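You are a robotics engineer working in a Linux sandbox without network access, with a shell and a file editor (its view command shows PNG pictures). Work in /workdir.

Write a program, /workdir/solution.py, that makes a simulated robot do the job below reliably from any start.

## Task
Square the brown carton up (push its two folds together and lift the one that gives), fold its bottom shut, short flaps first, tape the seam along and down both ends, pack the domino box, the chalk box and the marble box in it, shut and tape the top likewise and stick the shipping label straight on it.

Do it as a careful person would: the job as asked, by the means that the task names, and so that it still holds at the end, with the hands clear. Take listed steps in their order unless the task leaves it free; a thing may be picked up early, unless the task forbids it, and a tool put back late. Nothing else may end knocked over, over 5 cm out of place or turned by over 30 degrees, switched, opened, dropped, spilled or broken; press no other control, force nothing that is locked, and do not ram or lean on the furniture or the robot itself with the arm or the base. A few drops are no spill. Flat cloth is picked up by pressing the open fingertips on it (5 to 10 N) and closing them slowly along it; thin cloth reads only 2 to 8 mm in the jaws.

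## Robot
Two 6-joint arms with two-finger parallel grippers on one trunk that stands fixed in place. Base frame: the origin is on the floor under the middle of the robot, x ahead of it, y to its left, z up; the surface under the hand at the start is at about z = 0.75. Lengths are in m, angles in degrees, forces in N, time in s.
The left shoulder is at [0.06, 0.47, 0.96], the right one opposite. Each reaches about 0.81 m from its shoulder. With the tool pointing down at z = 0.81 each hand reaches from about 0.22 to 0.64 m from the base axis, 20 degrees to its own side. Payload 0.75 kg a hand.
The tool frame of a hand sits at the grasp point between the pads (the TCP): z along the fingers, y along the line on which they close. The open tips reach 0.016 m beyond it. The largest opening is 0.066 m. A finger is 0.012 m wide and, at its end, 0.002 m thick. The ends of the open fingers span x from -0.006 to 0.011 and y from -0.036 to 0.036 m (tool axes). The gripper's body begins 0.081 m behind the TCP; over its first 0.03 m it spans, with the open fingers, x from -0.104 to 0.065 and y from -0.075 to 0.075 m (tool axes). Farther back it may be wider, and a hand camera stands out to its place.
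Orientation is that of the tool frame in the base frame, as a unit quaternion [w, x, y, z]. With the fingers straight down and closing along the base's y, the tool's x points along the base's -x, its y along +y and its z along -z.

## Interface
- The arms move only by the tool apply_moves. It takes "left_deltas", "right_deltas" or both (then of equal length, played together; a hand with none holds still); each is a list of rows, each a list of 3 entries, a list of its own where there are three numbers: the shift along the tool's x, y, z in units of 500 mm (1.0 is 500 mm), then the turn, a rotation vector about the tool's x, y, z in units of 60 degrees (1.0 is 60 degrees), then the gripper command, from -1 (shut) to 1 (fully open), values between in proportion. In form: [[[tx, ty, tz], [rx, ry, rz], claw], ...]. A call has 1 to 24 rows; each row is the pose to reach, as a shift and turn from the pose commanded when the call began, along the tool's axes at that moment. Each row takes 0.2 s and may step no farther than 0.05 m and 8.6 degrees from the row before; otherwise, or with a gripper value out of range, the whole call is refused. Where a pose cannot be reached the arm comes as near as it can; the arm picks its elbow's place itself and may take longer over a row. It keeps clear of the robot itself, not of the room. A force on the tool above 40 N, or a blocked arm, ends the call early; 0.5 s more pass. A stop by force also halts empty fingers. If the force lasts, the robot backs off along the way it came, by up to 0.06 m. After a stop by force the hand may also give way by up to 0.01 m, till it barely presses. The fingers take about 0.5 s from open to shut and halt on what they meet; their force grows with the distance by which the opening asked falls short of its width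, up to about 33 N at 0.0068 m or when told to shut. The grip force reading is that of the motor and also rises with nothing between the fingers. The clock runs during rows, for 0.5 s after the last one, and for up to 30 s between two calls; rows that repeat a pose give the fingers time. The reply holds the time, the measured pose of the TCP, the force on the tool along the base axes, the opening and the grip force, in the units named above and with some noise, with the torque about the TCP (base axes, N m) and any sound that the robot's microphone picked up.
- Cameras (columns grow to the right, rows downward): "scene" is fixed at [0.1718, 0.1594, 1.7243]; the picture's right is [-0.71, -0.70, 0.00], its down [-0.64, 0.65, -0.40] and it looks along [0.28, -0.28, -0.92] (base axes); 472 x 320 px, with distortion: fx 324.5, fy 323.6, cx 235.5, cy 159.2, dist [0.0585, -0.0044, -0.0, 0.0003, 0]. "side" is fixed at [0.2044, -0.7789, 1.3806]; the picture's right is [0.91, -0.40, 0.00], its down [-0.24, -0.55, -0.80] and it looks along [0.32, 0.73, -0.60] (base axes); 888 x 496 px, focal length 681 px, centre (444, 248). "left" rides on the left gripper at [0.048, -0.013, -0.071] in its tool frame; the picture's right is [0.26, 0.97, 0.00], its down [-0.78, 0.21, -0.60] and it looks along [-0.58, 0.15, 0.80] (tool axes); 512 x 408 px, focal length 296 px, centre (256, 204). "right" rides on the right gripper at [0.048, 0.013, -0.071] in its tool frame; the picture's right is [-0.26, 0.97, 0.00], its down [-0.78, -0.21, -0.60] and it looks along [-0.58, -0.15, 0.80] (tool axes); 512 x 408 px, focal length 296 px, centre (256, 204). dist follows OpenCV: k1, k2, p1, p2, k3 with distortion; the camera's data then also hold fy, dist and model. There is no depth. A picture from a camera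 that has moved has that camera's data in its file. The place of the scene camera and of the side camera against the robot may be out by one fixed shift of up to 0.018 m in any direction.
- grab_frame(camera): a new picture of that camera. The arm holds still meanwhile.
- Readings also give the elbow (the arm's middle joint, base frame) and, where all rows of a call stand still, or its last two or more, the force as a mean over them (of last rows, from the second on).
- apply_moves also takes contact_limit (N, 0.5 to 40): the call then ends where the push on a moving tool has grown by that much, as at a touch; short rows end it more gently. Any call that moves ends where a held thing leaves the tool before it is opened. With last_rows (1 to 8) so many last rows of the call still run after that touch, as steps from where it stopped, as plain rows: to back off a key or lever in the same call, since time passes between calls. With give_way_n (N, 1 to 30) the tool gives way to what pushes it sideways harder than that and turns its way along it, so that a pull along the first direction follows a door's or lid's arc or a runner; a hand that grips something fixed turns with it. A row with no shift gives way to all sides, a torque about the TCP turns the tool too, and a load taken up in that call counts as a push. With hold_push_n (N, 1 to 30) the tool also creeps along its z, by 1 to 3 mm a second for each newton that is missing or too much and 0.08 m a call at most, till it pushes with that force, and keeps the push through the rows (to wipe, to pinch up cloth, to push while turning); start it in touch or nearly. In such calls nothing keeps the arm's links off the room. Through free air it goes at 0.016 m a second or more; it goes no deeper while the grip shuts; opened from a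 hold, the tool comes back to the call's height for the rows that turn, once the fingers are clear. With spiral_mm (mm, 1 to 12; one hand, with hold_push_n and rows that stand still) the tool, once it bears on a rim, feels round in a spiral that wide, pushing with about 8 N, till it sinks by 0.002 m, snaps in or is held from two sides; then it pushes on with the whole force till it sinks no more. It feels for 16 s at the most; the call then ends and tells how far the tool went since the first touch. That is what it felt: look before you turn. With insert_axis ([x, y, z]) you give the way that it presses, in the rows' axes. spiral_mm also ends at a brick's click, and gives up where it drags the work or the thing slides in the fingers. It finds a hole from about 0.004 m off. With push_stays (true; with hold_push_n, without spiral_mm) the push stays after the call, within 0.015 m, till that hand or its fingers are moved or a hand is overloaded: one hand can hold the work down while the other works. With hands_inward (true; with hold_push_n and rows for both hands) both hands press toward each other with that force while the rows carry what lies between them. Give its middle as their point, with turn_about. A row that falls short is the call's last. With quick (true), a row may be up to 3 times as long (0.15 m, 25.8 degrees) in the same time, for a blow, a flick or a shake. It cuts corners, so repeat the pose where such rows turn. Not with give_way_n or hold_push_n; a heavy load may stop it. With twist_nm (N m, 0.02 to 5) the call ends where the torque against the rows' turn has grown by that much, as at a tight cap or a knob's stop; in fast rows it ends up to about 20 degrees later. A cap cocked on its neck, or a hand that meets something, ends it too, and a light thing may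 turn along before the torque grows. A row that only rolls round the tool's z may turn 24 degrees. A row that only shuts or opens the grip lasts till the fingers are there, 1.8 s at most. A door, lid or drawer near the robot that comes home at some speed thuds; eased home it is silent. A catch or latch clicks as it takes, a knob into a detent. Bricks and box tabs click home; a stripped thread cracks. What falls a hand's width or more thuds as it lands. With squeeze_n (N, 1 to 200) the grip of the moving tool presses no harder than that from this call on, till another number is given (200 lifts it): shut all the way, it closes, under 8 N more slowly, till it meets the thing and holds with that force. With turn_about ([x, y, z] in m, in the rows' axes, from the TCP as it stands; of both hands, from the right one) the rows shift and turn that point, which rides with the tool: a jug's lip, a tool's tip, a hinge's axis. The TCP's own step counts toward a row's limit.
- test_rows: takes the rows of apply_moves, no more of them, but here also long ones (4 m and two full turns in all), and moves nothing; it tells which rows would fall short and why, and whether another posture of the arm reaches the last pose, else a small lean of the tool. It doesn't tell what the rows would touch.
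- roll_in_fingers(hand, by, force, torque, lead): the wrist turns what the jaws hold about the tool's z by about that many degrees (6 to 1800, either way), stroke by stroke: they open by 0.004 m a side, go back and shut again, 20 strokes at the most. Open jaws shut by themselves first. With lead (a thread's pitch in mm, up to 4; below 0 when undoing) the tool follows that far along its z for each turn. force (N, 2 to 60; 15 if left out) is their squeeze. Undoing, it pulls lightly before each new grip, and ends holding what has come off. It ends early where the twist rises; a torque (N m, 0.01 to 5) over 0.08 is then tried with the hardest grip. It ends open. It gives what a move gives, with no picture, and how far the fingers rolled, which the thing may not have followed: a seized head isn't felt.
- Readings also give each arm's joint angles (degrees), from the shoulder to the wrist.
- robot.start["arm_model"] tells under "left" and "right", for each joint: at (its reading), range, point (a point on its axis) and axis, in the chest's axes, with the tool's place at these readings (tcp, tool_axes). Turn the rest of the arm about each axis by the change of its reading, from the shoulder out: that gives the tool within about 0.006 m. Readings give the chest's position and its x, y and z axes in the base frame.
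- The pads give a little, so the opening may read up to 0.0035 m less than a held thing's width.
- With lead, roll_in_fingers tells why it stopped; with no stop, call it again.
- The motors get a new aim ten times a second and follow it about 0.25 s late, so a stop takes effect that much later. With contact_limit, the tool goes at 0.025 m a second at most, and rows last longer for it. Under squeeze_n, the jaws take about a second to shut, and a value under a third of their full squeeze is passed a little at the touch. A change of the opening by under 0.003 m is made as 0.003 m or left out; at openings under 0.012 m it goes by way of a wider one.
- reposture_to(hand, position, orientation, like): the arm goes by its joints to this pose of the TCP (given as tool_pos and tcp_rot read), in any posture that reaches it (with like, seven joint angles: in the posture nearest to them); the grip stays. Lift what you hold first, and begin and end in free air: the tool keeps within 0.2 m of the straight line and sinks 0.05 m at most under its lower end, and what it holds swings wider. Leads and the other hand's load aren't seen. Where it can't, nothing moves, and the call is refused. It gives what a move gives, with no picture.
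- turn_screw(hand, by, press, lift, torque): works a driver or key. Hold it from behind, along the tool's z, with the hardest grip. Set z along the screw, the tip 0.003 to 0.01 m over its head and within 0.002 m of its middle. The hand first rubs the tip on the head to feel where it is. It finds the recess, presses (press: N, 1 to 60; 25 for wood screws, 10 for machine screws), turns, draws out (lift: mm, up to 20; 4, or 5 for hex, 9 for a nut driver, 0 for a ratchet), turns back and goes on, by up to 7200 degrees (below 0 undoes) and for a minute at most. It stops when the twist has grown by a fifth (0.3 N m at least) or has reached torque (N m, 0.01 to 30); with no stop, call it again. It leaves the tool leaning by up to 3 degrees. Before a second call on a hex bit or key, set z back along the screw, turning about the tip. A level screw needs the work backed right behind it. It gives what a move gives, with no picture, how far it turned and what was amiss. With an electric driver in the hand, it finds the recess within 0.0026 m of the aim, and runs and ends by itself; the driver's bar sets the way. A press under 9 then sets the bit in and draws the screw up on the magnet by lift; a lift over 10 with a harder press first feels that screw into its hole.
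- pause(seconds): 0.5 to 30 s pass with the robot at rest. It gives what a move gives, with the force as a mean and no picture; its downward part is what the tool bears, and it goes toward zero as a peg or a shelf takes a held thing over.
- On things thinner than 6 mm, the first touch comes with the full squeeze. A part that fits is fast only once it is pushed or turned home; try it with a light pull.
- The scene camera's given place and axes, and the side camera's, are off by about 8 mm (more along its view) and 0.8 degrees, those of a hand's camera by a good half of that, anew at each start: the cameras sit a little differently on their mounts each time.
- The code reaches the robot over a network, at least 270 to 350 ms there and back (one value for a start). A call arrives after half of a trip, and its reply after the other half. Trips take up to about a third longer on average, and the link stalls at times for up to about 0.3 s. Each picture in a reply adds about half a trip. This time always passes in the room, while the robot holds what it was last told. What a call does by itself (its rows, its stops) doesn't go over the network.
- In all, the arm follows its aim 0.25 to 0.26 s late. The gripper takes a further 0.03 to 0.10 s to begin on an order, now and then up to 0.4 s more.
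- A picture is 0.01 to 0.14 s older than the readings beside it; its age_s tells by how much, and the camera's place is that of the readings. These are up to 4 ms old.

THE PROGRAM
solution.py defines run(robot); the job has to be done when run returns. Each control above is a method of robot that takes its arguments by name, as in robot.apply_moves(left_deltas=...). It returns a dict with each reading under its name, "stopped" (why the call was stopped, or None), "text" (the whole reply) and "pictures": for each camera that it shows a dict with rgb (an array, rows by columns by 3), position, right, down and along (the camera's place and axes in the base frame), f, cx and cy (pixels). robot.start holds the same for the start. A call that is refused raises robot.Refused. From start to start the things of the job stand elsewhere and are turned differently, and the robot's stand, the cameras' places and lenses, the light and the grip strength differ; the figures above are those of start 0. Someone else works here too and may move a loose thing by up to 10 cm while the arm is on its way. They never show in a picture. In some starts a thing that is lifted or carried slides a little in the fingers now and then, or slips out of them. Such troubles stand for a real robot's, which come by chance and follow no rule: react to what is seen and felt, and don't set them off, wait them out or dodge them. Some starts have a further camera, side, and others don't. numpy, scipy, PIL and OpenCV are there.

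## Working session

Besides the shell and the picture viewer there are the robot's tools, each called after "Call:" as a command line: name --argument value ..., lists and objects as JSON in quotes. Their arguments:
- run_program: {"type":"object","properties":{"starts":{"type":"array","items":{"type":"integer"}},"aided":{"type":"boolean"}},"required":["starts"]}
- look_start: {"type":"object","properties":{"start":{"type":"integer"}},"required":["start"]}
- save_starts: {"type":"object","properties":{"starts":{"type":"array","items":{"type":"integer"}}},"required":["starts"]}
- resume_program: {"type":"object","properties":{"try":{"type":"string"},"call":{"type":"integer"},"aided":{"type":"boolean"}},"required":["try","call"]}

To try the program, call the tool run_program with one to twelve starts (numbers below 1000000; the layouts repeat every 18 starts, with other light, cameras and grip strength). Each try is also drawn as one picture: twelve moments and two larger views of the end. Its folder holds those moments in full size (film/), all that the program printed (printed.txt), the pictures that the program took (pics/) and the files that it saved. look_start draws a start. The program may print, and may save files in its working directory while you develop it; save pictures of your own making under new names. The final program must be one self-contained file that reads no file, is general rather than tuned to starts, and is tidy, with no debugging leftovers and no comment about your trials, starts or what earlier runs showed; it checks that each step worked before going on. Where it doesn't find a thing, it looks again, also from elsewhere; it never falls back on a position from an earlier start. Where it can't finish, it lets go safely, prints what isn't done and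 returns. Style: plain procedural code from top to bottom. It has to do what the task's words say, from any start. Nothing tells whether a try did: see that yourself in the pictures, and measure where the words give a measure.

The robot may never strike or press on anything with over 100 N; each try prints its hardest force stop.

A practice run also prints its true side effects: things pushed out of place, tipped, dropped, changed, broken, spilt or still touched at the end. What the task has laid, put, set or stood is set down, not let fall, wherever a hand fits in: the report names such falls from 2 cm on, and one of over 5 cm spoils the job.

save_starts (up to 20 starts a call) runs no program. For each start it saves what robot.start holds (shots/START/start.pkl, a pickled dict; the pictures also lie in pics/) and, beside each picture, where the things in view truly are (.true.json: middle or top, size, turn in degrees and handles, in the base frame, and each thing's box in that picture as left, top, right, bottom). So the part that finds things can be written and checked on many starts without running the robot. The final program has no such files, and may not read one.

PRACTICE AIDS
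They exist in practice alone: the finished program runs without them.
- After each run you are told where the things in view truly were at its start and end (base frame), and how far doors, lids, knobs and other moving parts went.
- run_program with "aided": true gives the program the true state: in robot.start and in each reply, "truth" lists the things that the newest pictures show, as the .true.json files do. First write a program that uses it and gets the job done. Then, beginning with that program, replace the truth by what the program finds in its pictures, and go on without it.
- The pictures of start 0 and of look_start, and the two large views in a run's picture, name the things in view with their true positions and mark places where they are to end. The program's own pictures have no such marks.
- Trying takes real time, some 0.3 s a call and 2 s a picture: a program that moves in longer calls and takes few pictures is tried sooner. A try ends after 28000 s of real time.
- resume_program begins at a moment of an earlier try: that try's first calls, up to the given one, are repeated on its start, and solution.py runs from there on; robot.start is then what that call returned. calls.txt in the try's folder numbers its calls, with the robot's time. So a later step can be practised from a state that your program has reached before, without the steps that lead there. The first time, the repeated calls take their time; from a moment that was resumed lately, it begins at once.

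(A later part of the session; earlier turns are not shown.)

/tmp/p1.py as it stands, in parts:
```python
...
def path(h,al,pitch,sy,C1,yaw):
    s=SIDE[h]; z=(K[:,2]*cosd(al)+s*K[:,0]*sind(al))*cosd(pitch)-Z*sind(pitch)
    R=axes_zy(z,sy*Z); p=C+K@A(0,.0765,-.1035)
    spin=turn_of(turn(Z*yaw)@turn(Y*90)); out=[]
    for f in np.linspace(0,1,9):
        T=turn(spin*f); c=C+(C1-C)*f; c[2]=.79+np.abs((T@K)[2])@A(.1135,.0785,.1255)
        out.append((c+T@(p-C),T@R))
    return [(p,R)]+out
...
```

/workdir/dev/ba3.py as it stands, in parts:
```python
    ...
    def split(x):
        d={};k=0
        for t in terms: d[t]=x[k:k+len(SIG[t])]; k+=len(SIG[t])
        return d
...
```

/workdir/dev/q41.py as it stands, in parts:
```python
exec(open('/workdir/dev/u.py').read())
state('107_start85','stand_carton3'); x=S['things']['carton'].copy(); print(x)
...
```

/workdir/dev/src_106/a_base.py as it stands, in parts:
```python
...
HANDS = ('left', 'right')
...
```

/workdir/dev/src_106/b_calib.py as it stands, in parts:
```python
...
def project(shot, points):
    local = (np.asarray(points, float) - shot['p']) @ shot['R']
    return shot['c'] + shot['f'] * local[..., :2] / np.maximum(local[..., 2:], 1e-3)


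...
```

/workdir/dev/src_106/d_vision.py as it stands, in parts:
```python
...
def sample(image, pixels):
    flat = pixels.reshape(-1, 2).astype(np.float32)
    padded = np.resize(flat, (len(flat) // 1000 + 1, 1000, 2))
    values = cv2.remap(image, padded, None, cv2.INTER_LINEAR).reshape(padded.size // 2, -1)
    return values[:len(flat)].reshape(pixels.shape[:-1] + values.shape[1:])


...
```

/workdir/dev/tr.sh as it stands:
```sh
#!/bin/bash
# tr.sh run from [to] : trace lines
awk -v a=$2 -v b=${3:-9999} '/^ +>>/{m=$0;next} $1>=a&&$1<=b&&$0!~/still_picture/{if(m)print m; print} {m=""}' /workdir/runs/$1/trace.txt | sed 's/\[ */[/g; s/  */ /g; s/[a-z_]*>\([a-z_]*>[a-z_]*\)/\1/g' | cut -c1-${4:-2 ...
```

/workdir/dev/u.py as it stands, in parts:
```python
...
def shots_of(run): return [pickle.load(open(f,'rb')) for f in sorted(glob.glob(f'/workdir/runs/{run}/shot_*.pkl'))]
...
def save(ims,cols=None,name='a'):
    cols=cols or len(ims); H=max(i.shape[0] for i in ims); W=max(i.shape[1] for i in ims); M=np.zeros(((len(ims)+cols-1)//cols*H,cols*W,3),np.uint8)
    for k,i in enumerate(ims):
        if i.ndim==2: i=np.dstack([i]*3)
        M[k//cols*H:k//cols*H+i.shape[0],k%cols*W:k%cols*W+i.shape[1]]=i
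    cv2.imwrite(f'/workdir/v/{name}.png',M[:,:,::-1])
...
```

View /workdir/v/a.png

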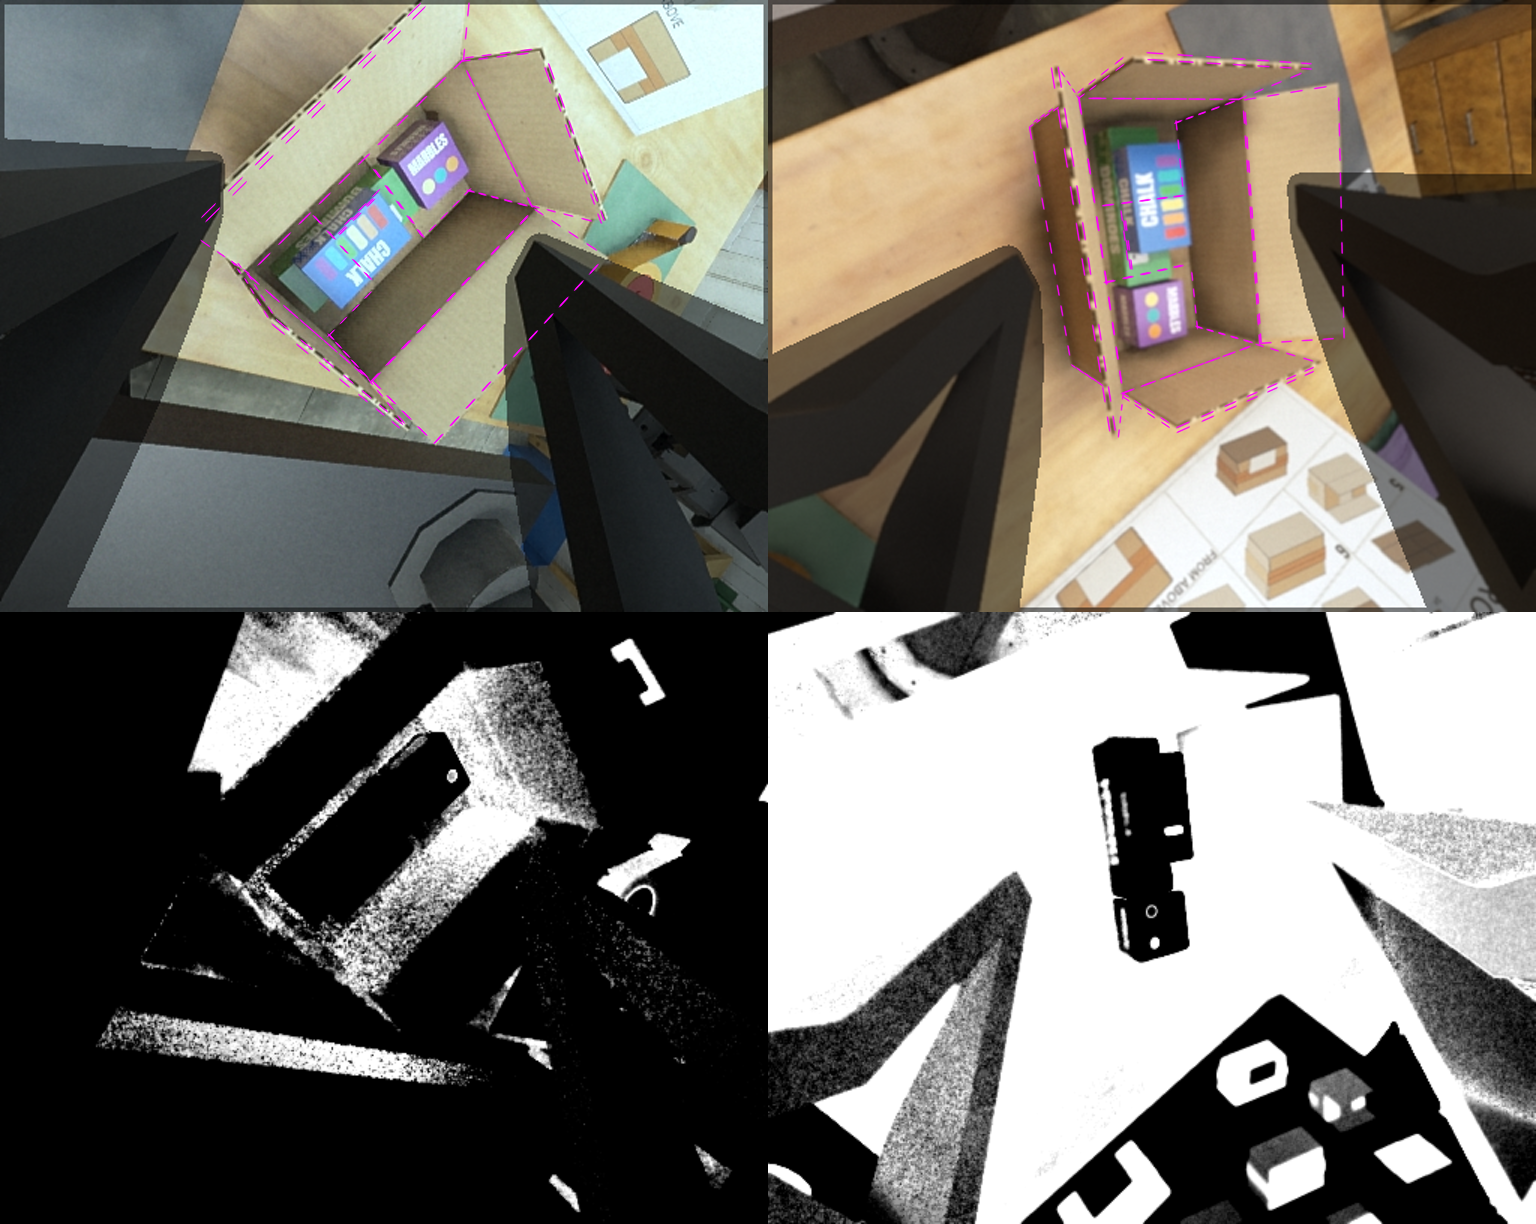

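```bash
cd /workdir && bash dev/tr.sh 107_start85 335 366 230; cat > dev/q42.py <<'E'
exec(open('/workdir/dev/u.py').read())
sh=[s for s in shots_of(sys.argv[1]) if s['hand']==sys.argv[2]]
sh=sh[::max(1,len(sh)//20)][:20]
save([cv2.putText(cv2.resize(s['rgb'],None,fx=.55,fy=.55,interpolation=cv2.INTER_AREA),str(s['n']),(5,20),0,.6,(255,0,255),2) for s in sh],5)
E
python dev/q42.py 107_start85 left
```

```text
335 t=752 fill>gpack>hand_overg>set_box>set_grip L [315 -39 781] e[-2 1 -3] F[2 -4 2] g64.8 | C[399 -271 802] y2.3 up[0 90 0] th89 babo=90 bat=-27 ft=-30 rbo=90
336 t=754 fill>gpack>hand_overg>set_box L [318 -39 900] e[1 1 2] F[1 1 -4] g64.8 | C[399 -271 802] y2.3 up[0 90 0] th89 babo=90 bat=-27 fbo=90 ft=-30
337 t=758 fill>gpack>stowpick_box>reach_formake_room>park>travel L [279 368 1007] e[1 -1 1] F[4 -3 2] g64.8 | C[399 -271 802] y2.3 up[0 90 0] th89 babo=90 bat=-27 fbo=90 ft=-30 rbo=90
338 t=761 fill>gpack>stowpick_box>reach_for>travel R [316 -41 854] e[-1 -1 1] F[-4 -8 2] g66.0 | C[399 -271 802] y2.3 up[0 90 0] th89 babo=90 bat=-27 fbo=90 lbo=90 rbo=90
341 t=764 fill>gpack>stow>pick_box R [315 -39 816] e[0 1 3] F[1 1 2] g66.0 | C[399 -271 802] y2.3 up[0 90 0] th89 babo=90 bat=-27 fbo=90 lbo=90 rbo=90
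342 t=766 fill>gpack>stow>pick_box R [314 -35 798] e[0 5 15] F[0 1 22] g66.0 | C[399 -271 802] y2.3 up[0 90 0] th89 babo=90 bat=-27 fbo=90 lbo=90 rbo=90
343 t=767 fill>gpack>stowpick_box>set_grip R [315 -35 798] e[1 4 15] F[-2 -2 21] g66.0 | C[399 -271 802] y2.3 up[0 90 0] th89 babo=90 bat=-27 fbo=90 lbo=90 rbo=90
344 t=768 fill>gpack>stow>pick_box R [314 -39 853] e[0 1 0] F[-2 -1 -3] g66.0 | C[399 -271 802] y2.3 up[0 90 0] th89 babo=90 bat=-27 fbo=90 lbo=90 rbo=90
345 t=769 fill>gpack>stowpick_box>reach_for>travel R [314 -39 854] e[0 1 1] F[2 2 -3] g66.0 | C[399 -271 802] y2.3 up[0 90 0] th89 babo=90 bat=-27 fbo=90 lbo=90 rbo=90
348 t=775 fill>gpack>stowpick_box>reach_forg>still_therefind>look>travel L [156 52 937] e[1 2 0] F[0 5 0] g64.8 | C[399 -271 802] y2.3 up[0 90 0] th89 babo=90 bat=-27 fbo=90 lbo=90 rbo=90
351 t=779 fill>gpack>stowpick_box>reach_forg>still_therefind>closerlook>travel R [261 -66 997] e[0 2 1] F[4 7 1] g66.0 | C[399 -271 802] y2.3 up[0 90 0] th89 babo=90 bat=-27 fbo=90 ft=-30 rbo=90
354 t=782 fill>gpack>stowpick_box>reach_forg>still_therefind>closerlook>travel R [273 -74 952] e[1 1 4] F[1 2 4] g66.0 | C[399 -271 802] y2.3 up[0 90 0] th89 babo=90 bat=-27 fbo=90 ft=-30 rbo=90
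357 t=789 fill>gpack>stowpick_box>reach_for>travel R [312 -88 857] e[0 3 3] F[2 2 3] g66.0 | C[399 -271 802] y2.3 up[0 90 0] th89 babo=90 bat=-27 fbo=90 lbo=90 rbo=90
360 t=792 fill>gpack>stow>pick_box R [312 -85 822] e[1 5 9] F[0 6 9] g66.0 | C[413 -289 802] y8.5 up[0 90 0] th89 babo=90 bat=-62 fbo=90 lbo=90 rbo=90
361 t=794 fill>gpack>stow>pick_box R [312 -86 789] e[1 4 6] F[2 6 6] g66.0 | C[417 -294 802] y10.1 up[0 90 0] th89 babo=90 bat=-88 fbo=90 lbo=90 rbo=90
362 t=796 fill>gpack>stowpick_box>set_grip R [312 -88 786] e[1 3 3] F[0 3 7] g53.5 | C[417 -294 802] y10.1 up[0 90 0] th89 babo=90 bat=-90 fbo=90 lbo=90 rbo=90
363 t=801 fill>gpack>stowpick_box>carry R [376 -265 985] e[0 1 0] F[7 4 1] g53.5 | C[417 -295 802] y10.1 up[0 90 0] th89 babo=90 bat=-49 fbo=90 ft=-30 lbo=90 rbo=90
364 t=803 fill>gpack>stowsee_carton>look>travel L [284 -61 1037] e[0 1 -1] F[-5 7 -2] g64.8 | C[417 -295 802] y10.1 up[0 90 0] th89 babo=90 bat=-49 fbo=90 ft=-30 lbo=90 rbo=90
```

View /workdir/v/a.png

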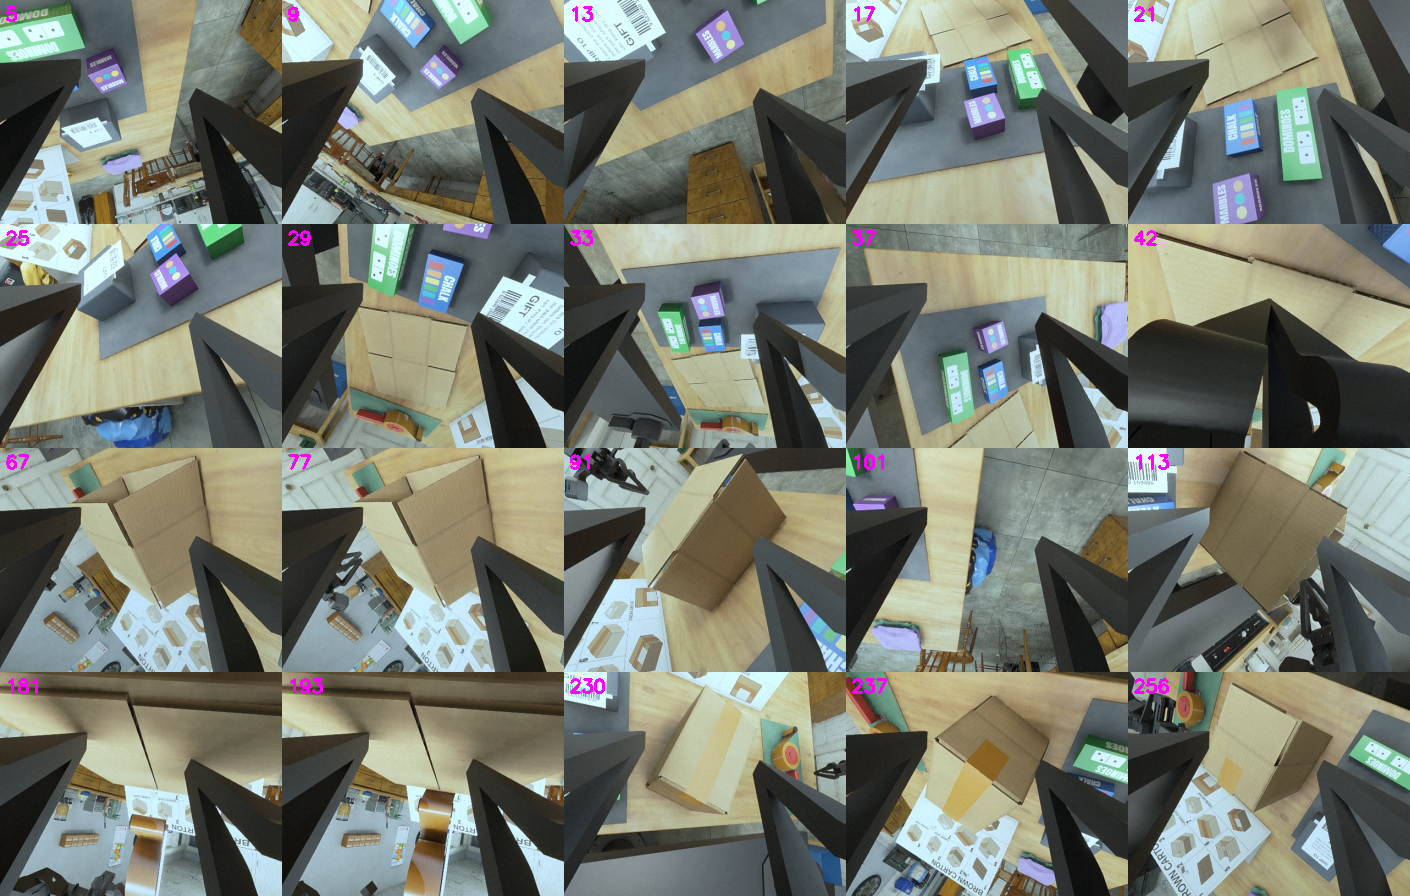

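```bash
cd /workdir && cat > dev/q43.py <<'E'
exec(open('/workdir/dev/u.py').read())
seen={}
for r in sorted(glob.glob('/workdir/runs/*/shot_005.pkl')):
    r=r.split('/')[-2]; seen[int(r.split('start')[1])]=r
open('dev/surveys.txt','w').write('\n'.join(r for k,r in sorted(seen.items()) if os.path.exists(f'runs/{r}/state_survey1.pkl')))
for k,r in sorted(seen.items()):
    fs=sorted(glob.glob(f'/workdir/runs/{r}/shot_*.pkl'))[:18]
    sh=[pickle.load(open(f,'rb')) for f in fs]; out=r
    for h in HANDS:
        px=[];per=[]
        for s in sh:
            if s['hand']!=h or 'p' not in s: continue
            pts=np.stack(np.meshgrid(np.arange(.3,.55,.01),np.arange(-.4,.0,.01),[.755]),-1).reshape(-1,3)
            c=sample(s['rgb'],project(s,pts)).astype(float); c=c[(c[:,0]>1.08*c[:,2])&(c[:,0]>90)&(c.max(1)<250)]
            px.append(c)
            if len(c)>100: per.append(np.median(np.log(c[:,0]/c[:,2])))
        c=np.vstack(px); m=np.median(c,0); q=np.median(c/c[:,1:2],0)
        out+=' | %s R/G %.2f B/G %.2f G %3d hue %2.0f sd %.3f'%(h[0],q[0],q[2],m[1],60*(1-q[2])/(q[0]-q[2]),np.std(per))
    print(out)
E
python dev/q43.py
```

```text
086_start0 | l R/G 1.16 B/G 0.74 G 137 hue 37 sd 0.009 | r R/G 1.18 B/G 0.73 G 174 hue 36 sd 0.006
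086_start1 | l R/G 1.18 B/G 0.75 G 174 hue 34 sd 0.014 | r R/G 1.18 B/G 0.74 G 181 hue 35 sd 0.013
063_start2 | l R/G 1.14 B/G 0.78 G 176 hue 37 sd 0.013 | r R/G 1.12 B/G 0.77 G 182 hue 39 sd 0.007
086_start3 | l R/G 1.18 B/G 0.81 G 152 hue 31 sd 0.007 | r R/G 1.18 B/G 0.74 G 157 hue 36 sd 0.006
062_start4 | l R/G 1.17 B/G 0.76 G 172 hue 35 sd 0.006 | r R/G 1.18 B/G 0.77 G 167 hue 33 sd 0.006
086_start5 | l R/G 1.16 B/G 0.75 G 186 hue 37 sd 0.014 | r R/G 1.23 B/G 0.74 G 152 hue 32 sd 0.006
060_start6 | l R/G 1.15 B/G 0.77 G 181 hue 37 sd 0.019 | r R/G 1.18 B/G 0.76 G 182 hue 34 sd 0.023
009_start7 | l R/G 1.19 B/G 0.75 G 173 hue 34 sd 0.008 | r R/G 1.19 B/G 0.74 G 175 hue 34 sd 0.014
095_start8 | l R/G 1.17 B/G 0.76 G 177 hue 35 sd 0.020 | r R/G 1.15 B/G 0.78 G 191 hue 36 sd 0.018
084_start9 | l R/G 1.17 B/G 0.77 G 179 hue 35 sd 0.040 | r R/G 1.11 B/G 0.79 G 181 hue 39 sd 0.042
095_start10 | l R/G 1.13 B/G 0.80 G 157 hue 37 sd 0.008 | r R/G 1.20 B/G 0.79 G 153 hue 31 sd 0.005
095_start11 | l R/G 1.25 B/G 0.71 G 189 hue 32 sd 0.013 | r R/G 1.18 B/G 0.75 G 181 hue 35 sd 0.008
095_start12 | l R/G 1.13 B/G 0.77 G 170 hue 38 sd 0.008 | r R/G 1.18 B/G 0.77 G 163 hue 34 sd 0.010
084_start13 | l R/G 1.16 B/G 0.77 G 160 hue 35 sd 0.023 | r R/G 1.17 B/G 0.76 G 190 hue 35 sd 0.021
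097_start14 | l R/G 1.13 B/G 0.78 G 192 hue 37 sd 0.046 | r R/G 1.21 B/G 0.76 G 167 hue 32 sd 0.019
097_start15 | l R/G 1.14 B/G 0.77 G 181 hue 37 sd 0.016 | r R/G 1.21 B/G 0.74 G 185 hue 33 sd 0.017
097_start16 | l R/G 1.14 B/G 0.77 G 190 hue 38 sd 0.023 | r R/G 1.16 B/G 0.76 G 174 hue 36 sd 0.016
084_start17 | l R/G 1.17 B/G 0.78 G 161 hue 34 sd 0.050 | r R/G 1.21 B/G 0.76 G 162 hue 32 sd 0.022
087_start20 | l R/G 1.16 B/G 0.75 G 167 hue 37 sd 0.014 | r R/G 1.19 B/G 0.74 G 166 hue 35 sd 0.010
087_start22 | l R/G 1.08 B/G 0.82 G 193 hue 41 sd 0.008 | r R/G 1.23 B/G 0.74 G 196 hue 32 sd 0.006
087_start23 | l R/G 1.10 B/G 0.79 G 208 hue 41 sd 0.042 | r R/G 1.22 B/G 0.73 G 182 hue 33 sd 0.014
087_start24 | l R/G 1.16 B/G 0.76 G 172 hue 36 sd 0.005 | r R/G 1.28 B/G 0.72 G 134 hue 30 sd 0.015
098_start25 | l R/G 1.18 B/G 0.72 G 168 hue 37 sd 0.012 | r R/G 1.17 B/G 0.73 G 180 hue 37 sd 0.004
097_start29 | l R/G 1.10 B/G 0.79 G 210 hue 41 sd 0.017 | r R/G 1.16 B/G 0.75 G 185 hue 36 sd 0.020
097_start30 | l R/G 1.13 B/G 0.79 G 189 hue 37 sd 0.009 | r R/G 1.15 B/G 0.77 G 188 hue 37 sd 0.009
098_start31 | l R/G 1.19 B/G 0.75 G 147 hue 34 sd 0.015 | r R/G 1.17 B/G 0.77 G 173 hue 34 sd 0.013
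098_start36 | l R/G 1.14 B/G 0.77 G 205 hue 38 sd 0.025 | r R/G 1.13 B/G 0.77 G 180 hue 38 sd 0.033
098_start37 | l R/G 1.17 B/G 0.77 G 163 hue 34 sd 0.032 | r R/G 1.21 B/G 0.76 G 184 hue 32 sd 0.016
098_start40 | l R/G 1.18 B/G 0.78 G 185 hue 33 sd 0.006 | r R/G 1.17 B/G 0.78 G 142 hue 34 sd 0.005
098_start41 | l R/G 1.12 B/G 0.80 G 209 hue 37 sd 0.036 | r R/G 1.17 B/G 0.76 G 192 hue 35 sd 0.036
098_start42 | l R/G 1.21 B/G 0.74 G 174 hue 33 sd 0.008 | r R/G 1.16 B/G 0.77 G 171 hue 35 sd 0.011
098_start43 | l R/G 1.12 B/G 0.78 G 182 hue 39 sd 0.008 | r R/G 1.14 B/G 0.79 G 194 hue 36 sd 0.006
101_start44 | l R/G 1.16 B/G 0.76 G 193 hue 36 sd 0.020 | r R/G 1.12 B/G 0.75 G 186 hue 40 sd 0.021
101_start45 | l R/G 1.13 B/G 0.80 G 175 hue 36 sd 0.021 | r R/G 1.15 B/G 0.79 G 195 hue 36 sd 0.010
101_start46 | l R/G 1.17 B/G 0.76 G 183 hue 35 sd 0.008 | r R/G 1.22 B/G 0.74 G 195 hue 32 sd 0.031
101_start47 | l R/G 1.16 B/G 0.76 G 163 hue 36 sd 0.023 | r R/G 1.20 B/G 0.76 G 155 hue 33 sd 0.009
101_start49 | l R/G 1.19 B/G 0.75 G 161 hue 34 sd 0.011 | r R/G 1.24 B/G 0.73 G 151 hue 32 sd 0.007
101_start53 | l R/G 1.20 B/G 0.74 G 183 hue 34 sd 0.024 | r R/G 1.17 B/G 0.74 G 187 hue 36 sd 0.023
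101_start54 | l R/G 1.19 B/G 0.75 G 161 hue 34 sd 0.015 | r R/G 1.19 B/G 0.76 G 173 hue 33 sd 0.007
101_start55 | l R/G 1.23 B/G 0.74 G 156 hue 32 sd 0.012 | r R/G 1.17 B/G 0.77 G 145 hue 34 sd 0.015
101_start56 | l R/G 1.16 B/G 0.76 G 165 hue 36 sd 0.011 | r R/G 1.13 B/G 0.80 G 166 hue 36 sd 0.004
101_start57 | l R/G 1.21 B/G 0.75 G 185 hue 33 sd 0.008 | r R/G 1.22 B/G 0.74 G 140 hue 32 sd 0.007
101_start59 | l R/G 1.10 B/G 0.83 G 205 hue 38 sd 0.020 | r R/G 1.10 B/G 0.81 G 181 hue 39 sd 0.014
101_start60 | l R/G 1.18 B/G 0.74 G 142 hue 36 sd 0.012 | r R/G 1.23 B/G 0.72 G 169 hue 33 sd 0.007
107_start62 | l R/G 1.15 B/G 0.76 G 196 hue 37 sd 0.009 | r R/G 1.13 B/G 0.77 G 199 hue 39 sd 0.006
107_start63 | l R/G 1.25 B/G 0.72 G 150 hue 32 sd 0.017 | r R/G 1.23 B/G 0.73 G 154 hue 32 sd 0.009
107_start64 | l R/G 1.12 B/G 0.76 G 184 hue 41 sd 0.017 | r R/G 1.12 B/G 0.75 G 192 hue 40 sd 0.022
107_start65 | l R/G 1.18 B/G 0.76 G 172 hue 34 sd 0.008 | r R/G 1.20 B/G 0.76 G 150 hue 32 sd 0.005
107_start71 | l R/G 1.21 B/G 0.73 G 168 hue 34 sd 0.054 | r R/G 1.19 B/G 0.72 G 133 hue 35 sd 0.027
107_start77 | l R/G 1.11 B/G 0.78 G 177 hue 40 sd 0.022 | r R/G 1.19 B/G 0.73 G 177 hue 36 sd 0.018
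107_start82 | l R/G 1.16 B/G 0.77 G 170 hue 35 sd 0.018 | r R/G 1.11 B/G 0.80 G 184 hue 39 sd 0.022
107_start85 | l R/G 1.00 B/G 0.81 G 181 hue 60 sd 0.039 | r R/G 1.15 B/G 0.75 G 175 hue 37 sd 0.029
```

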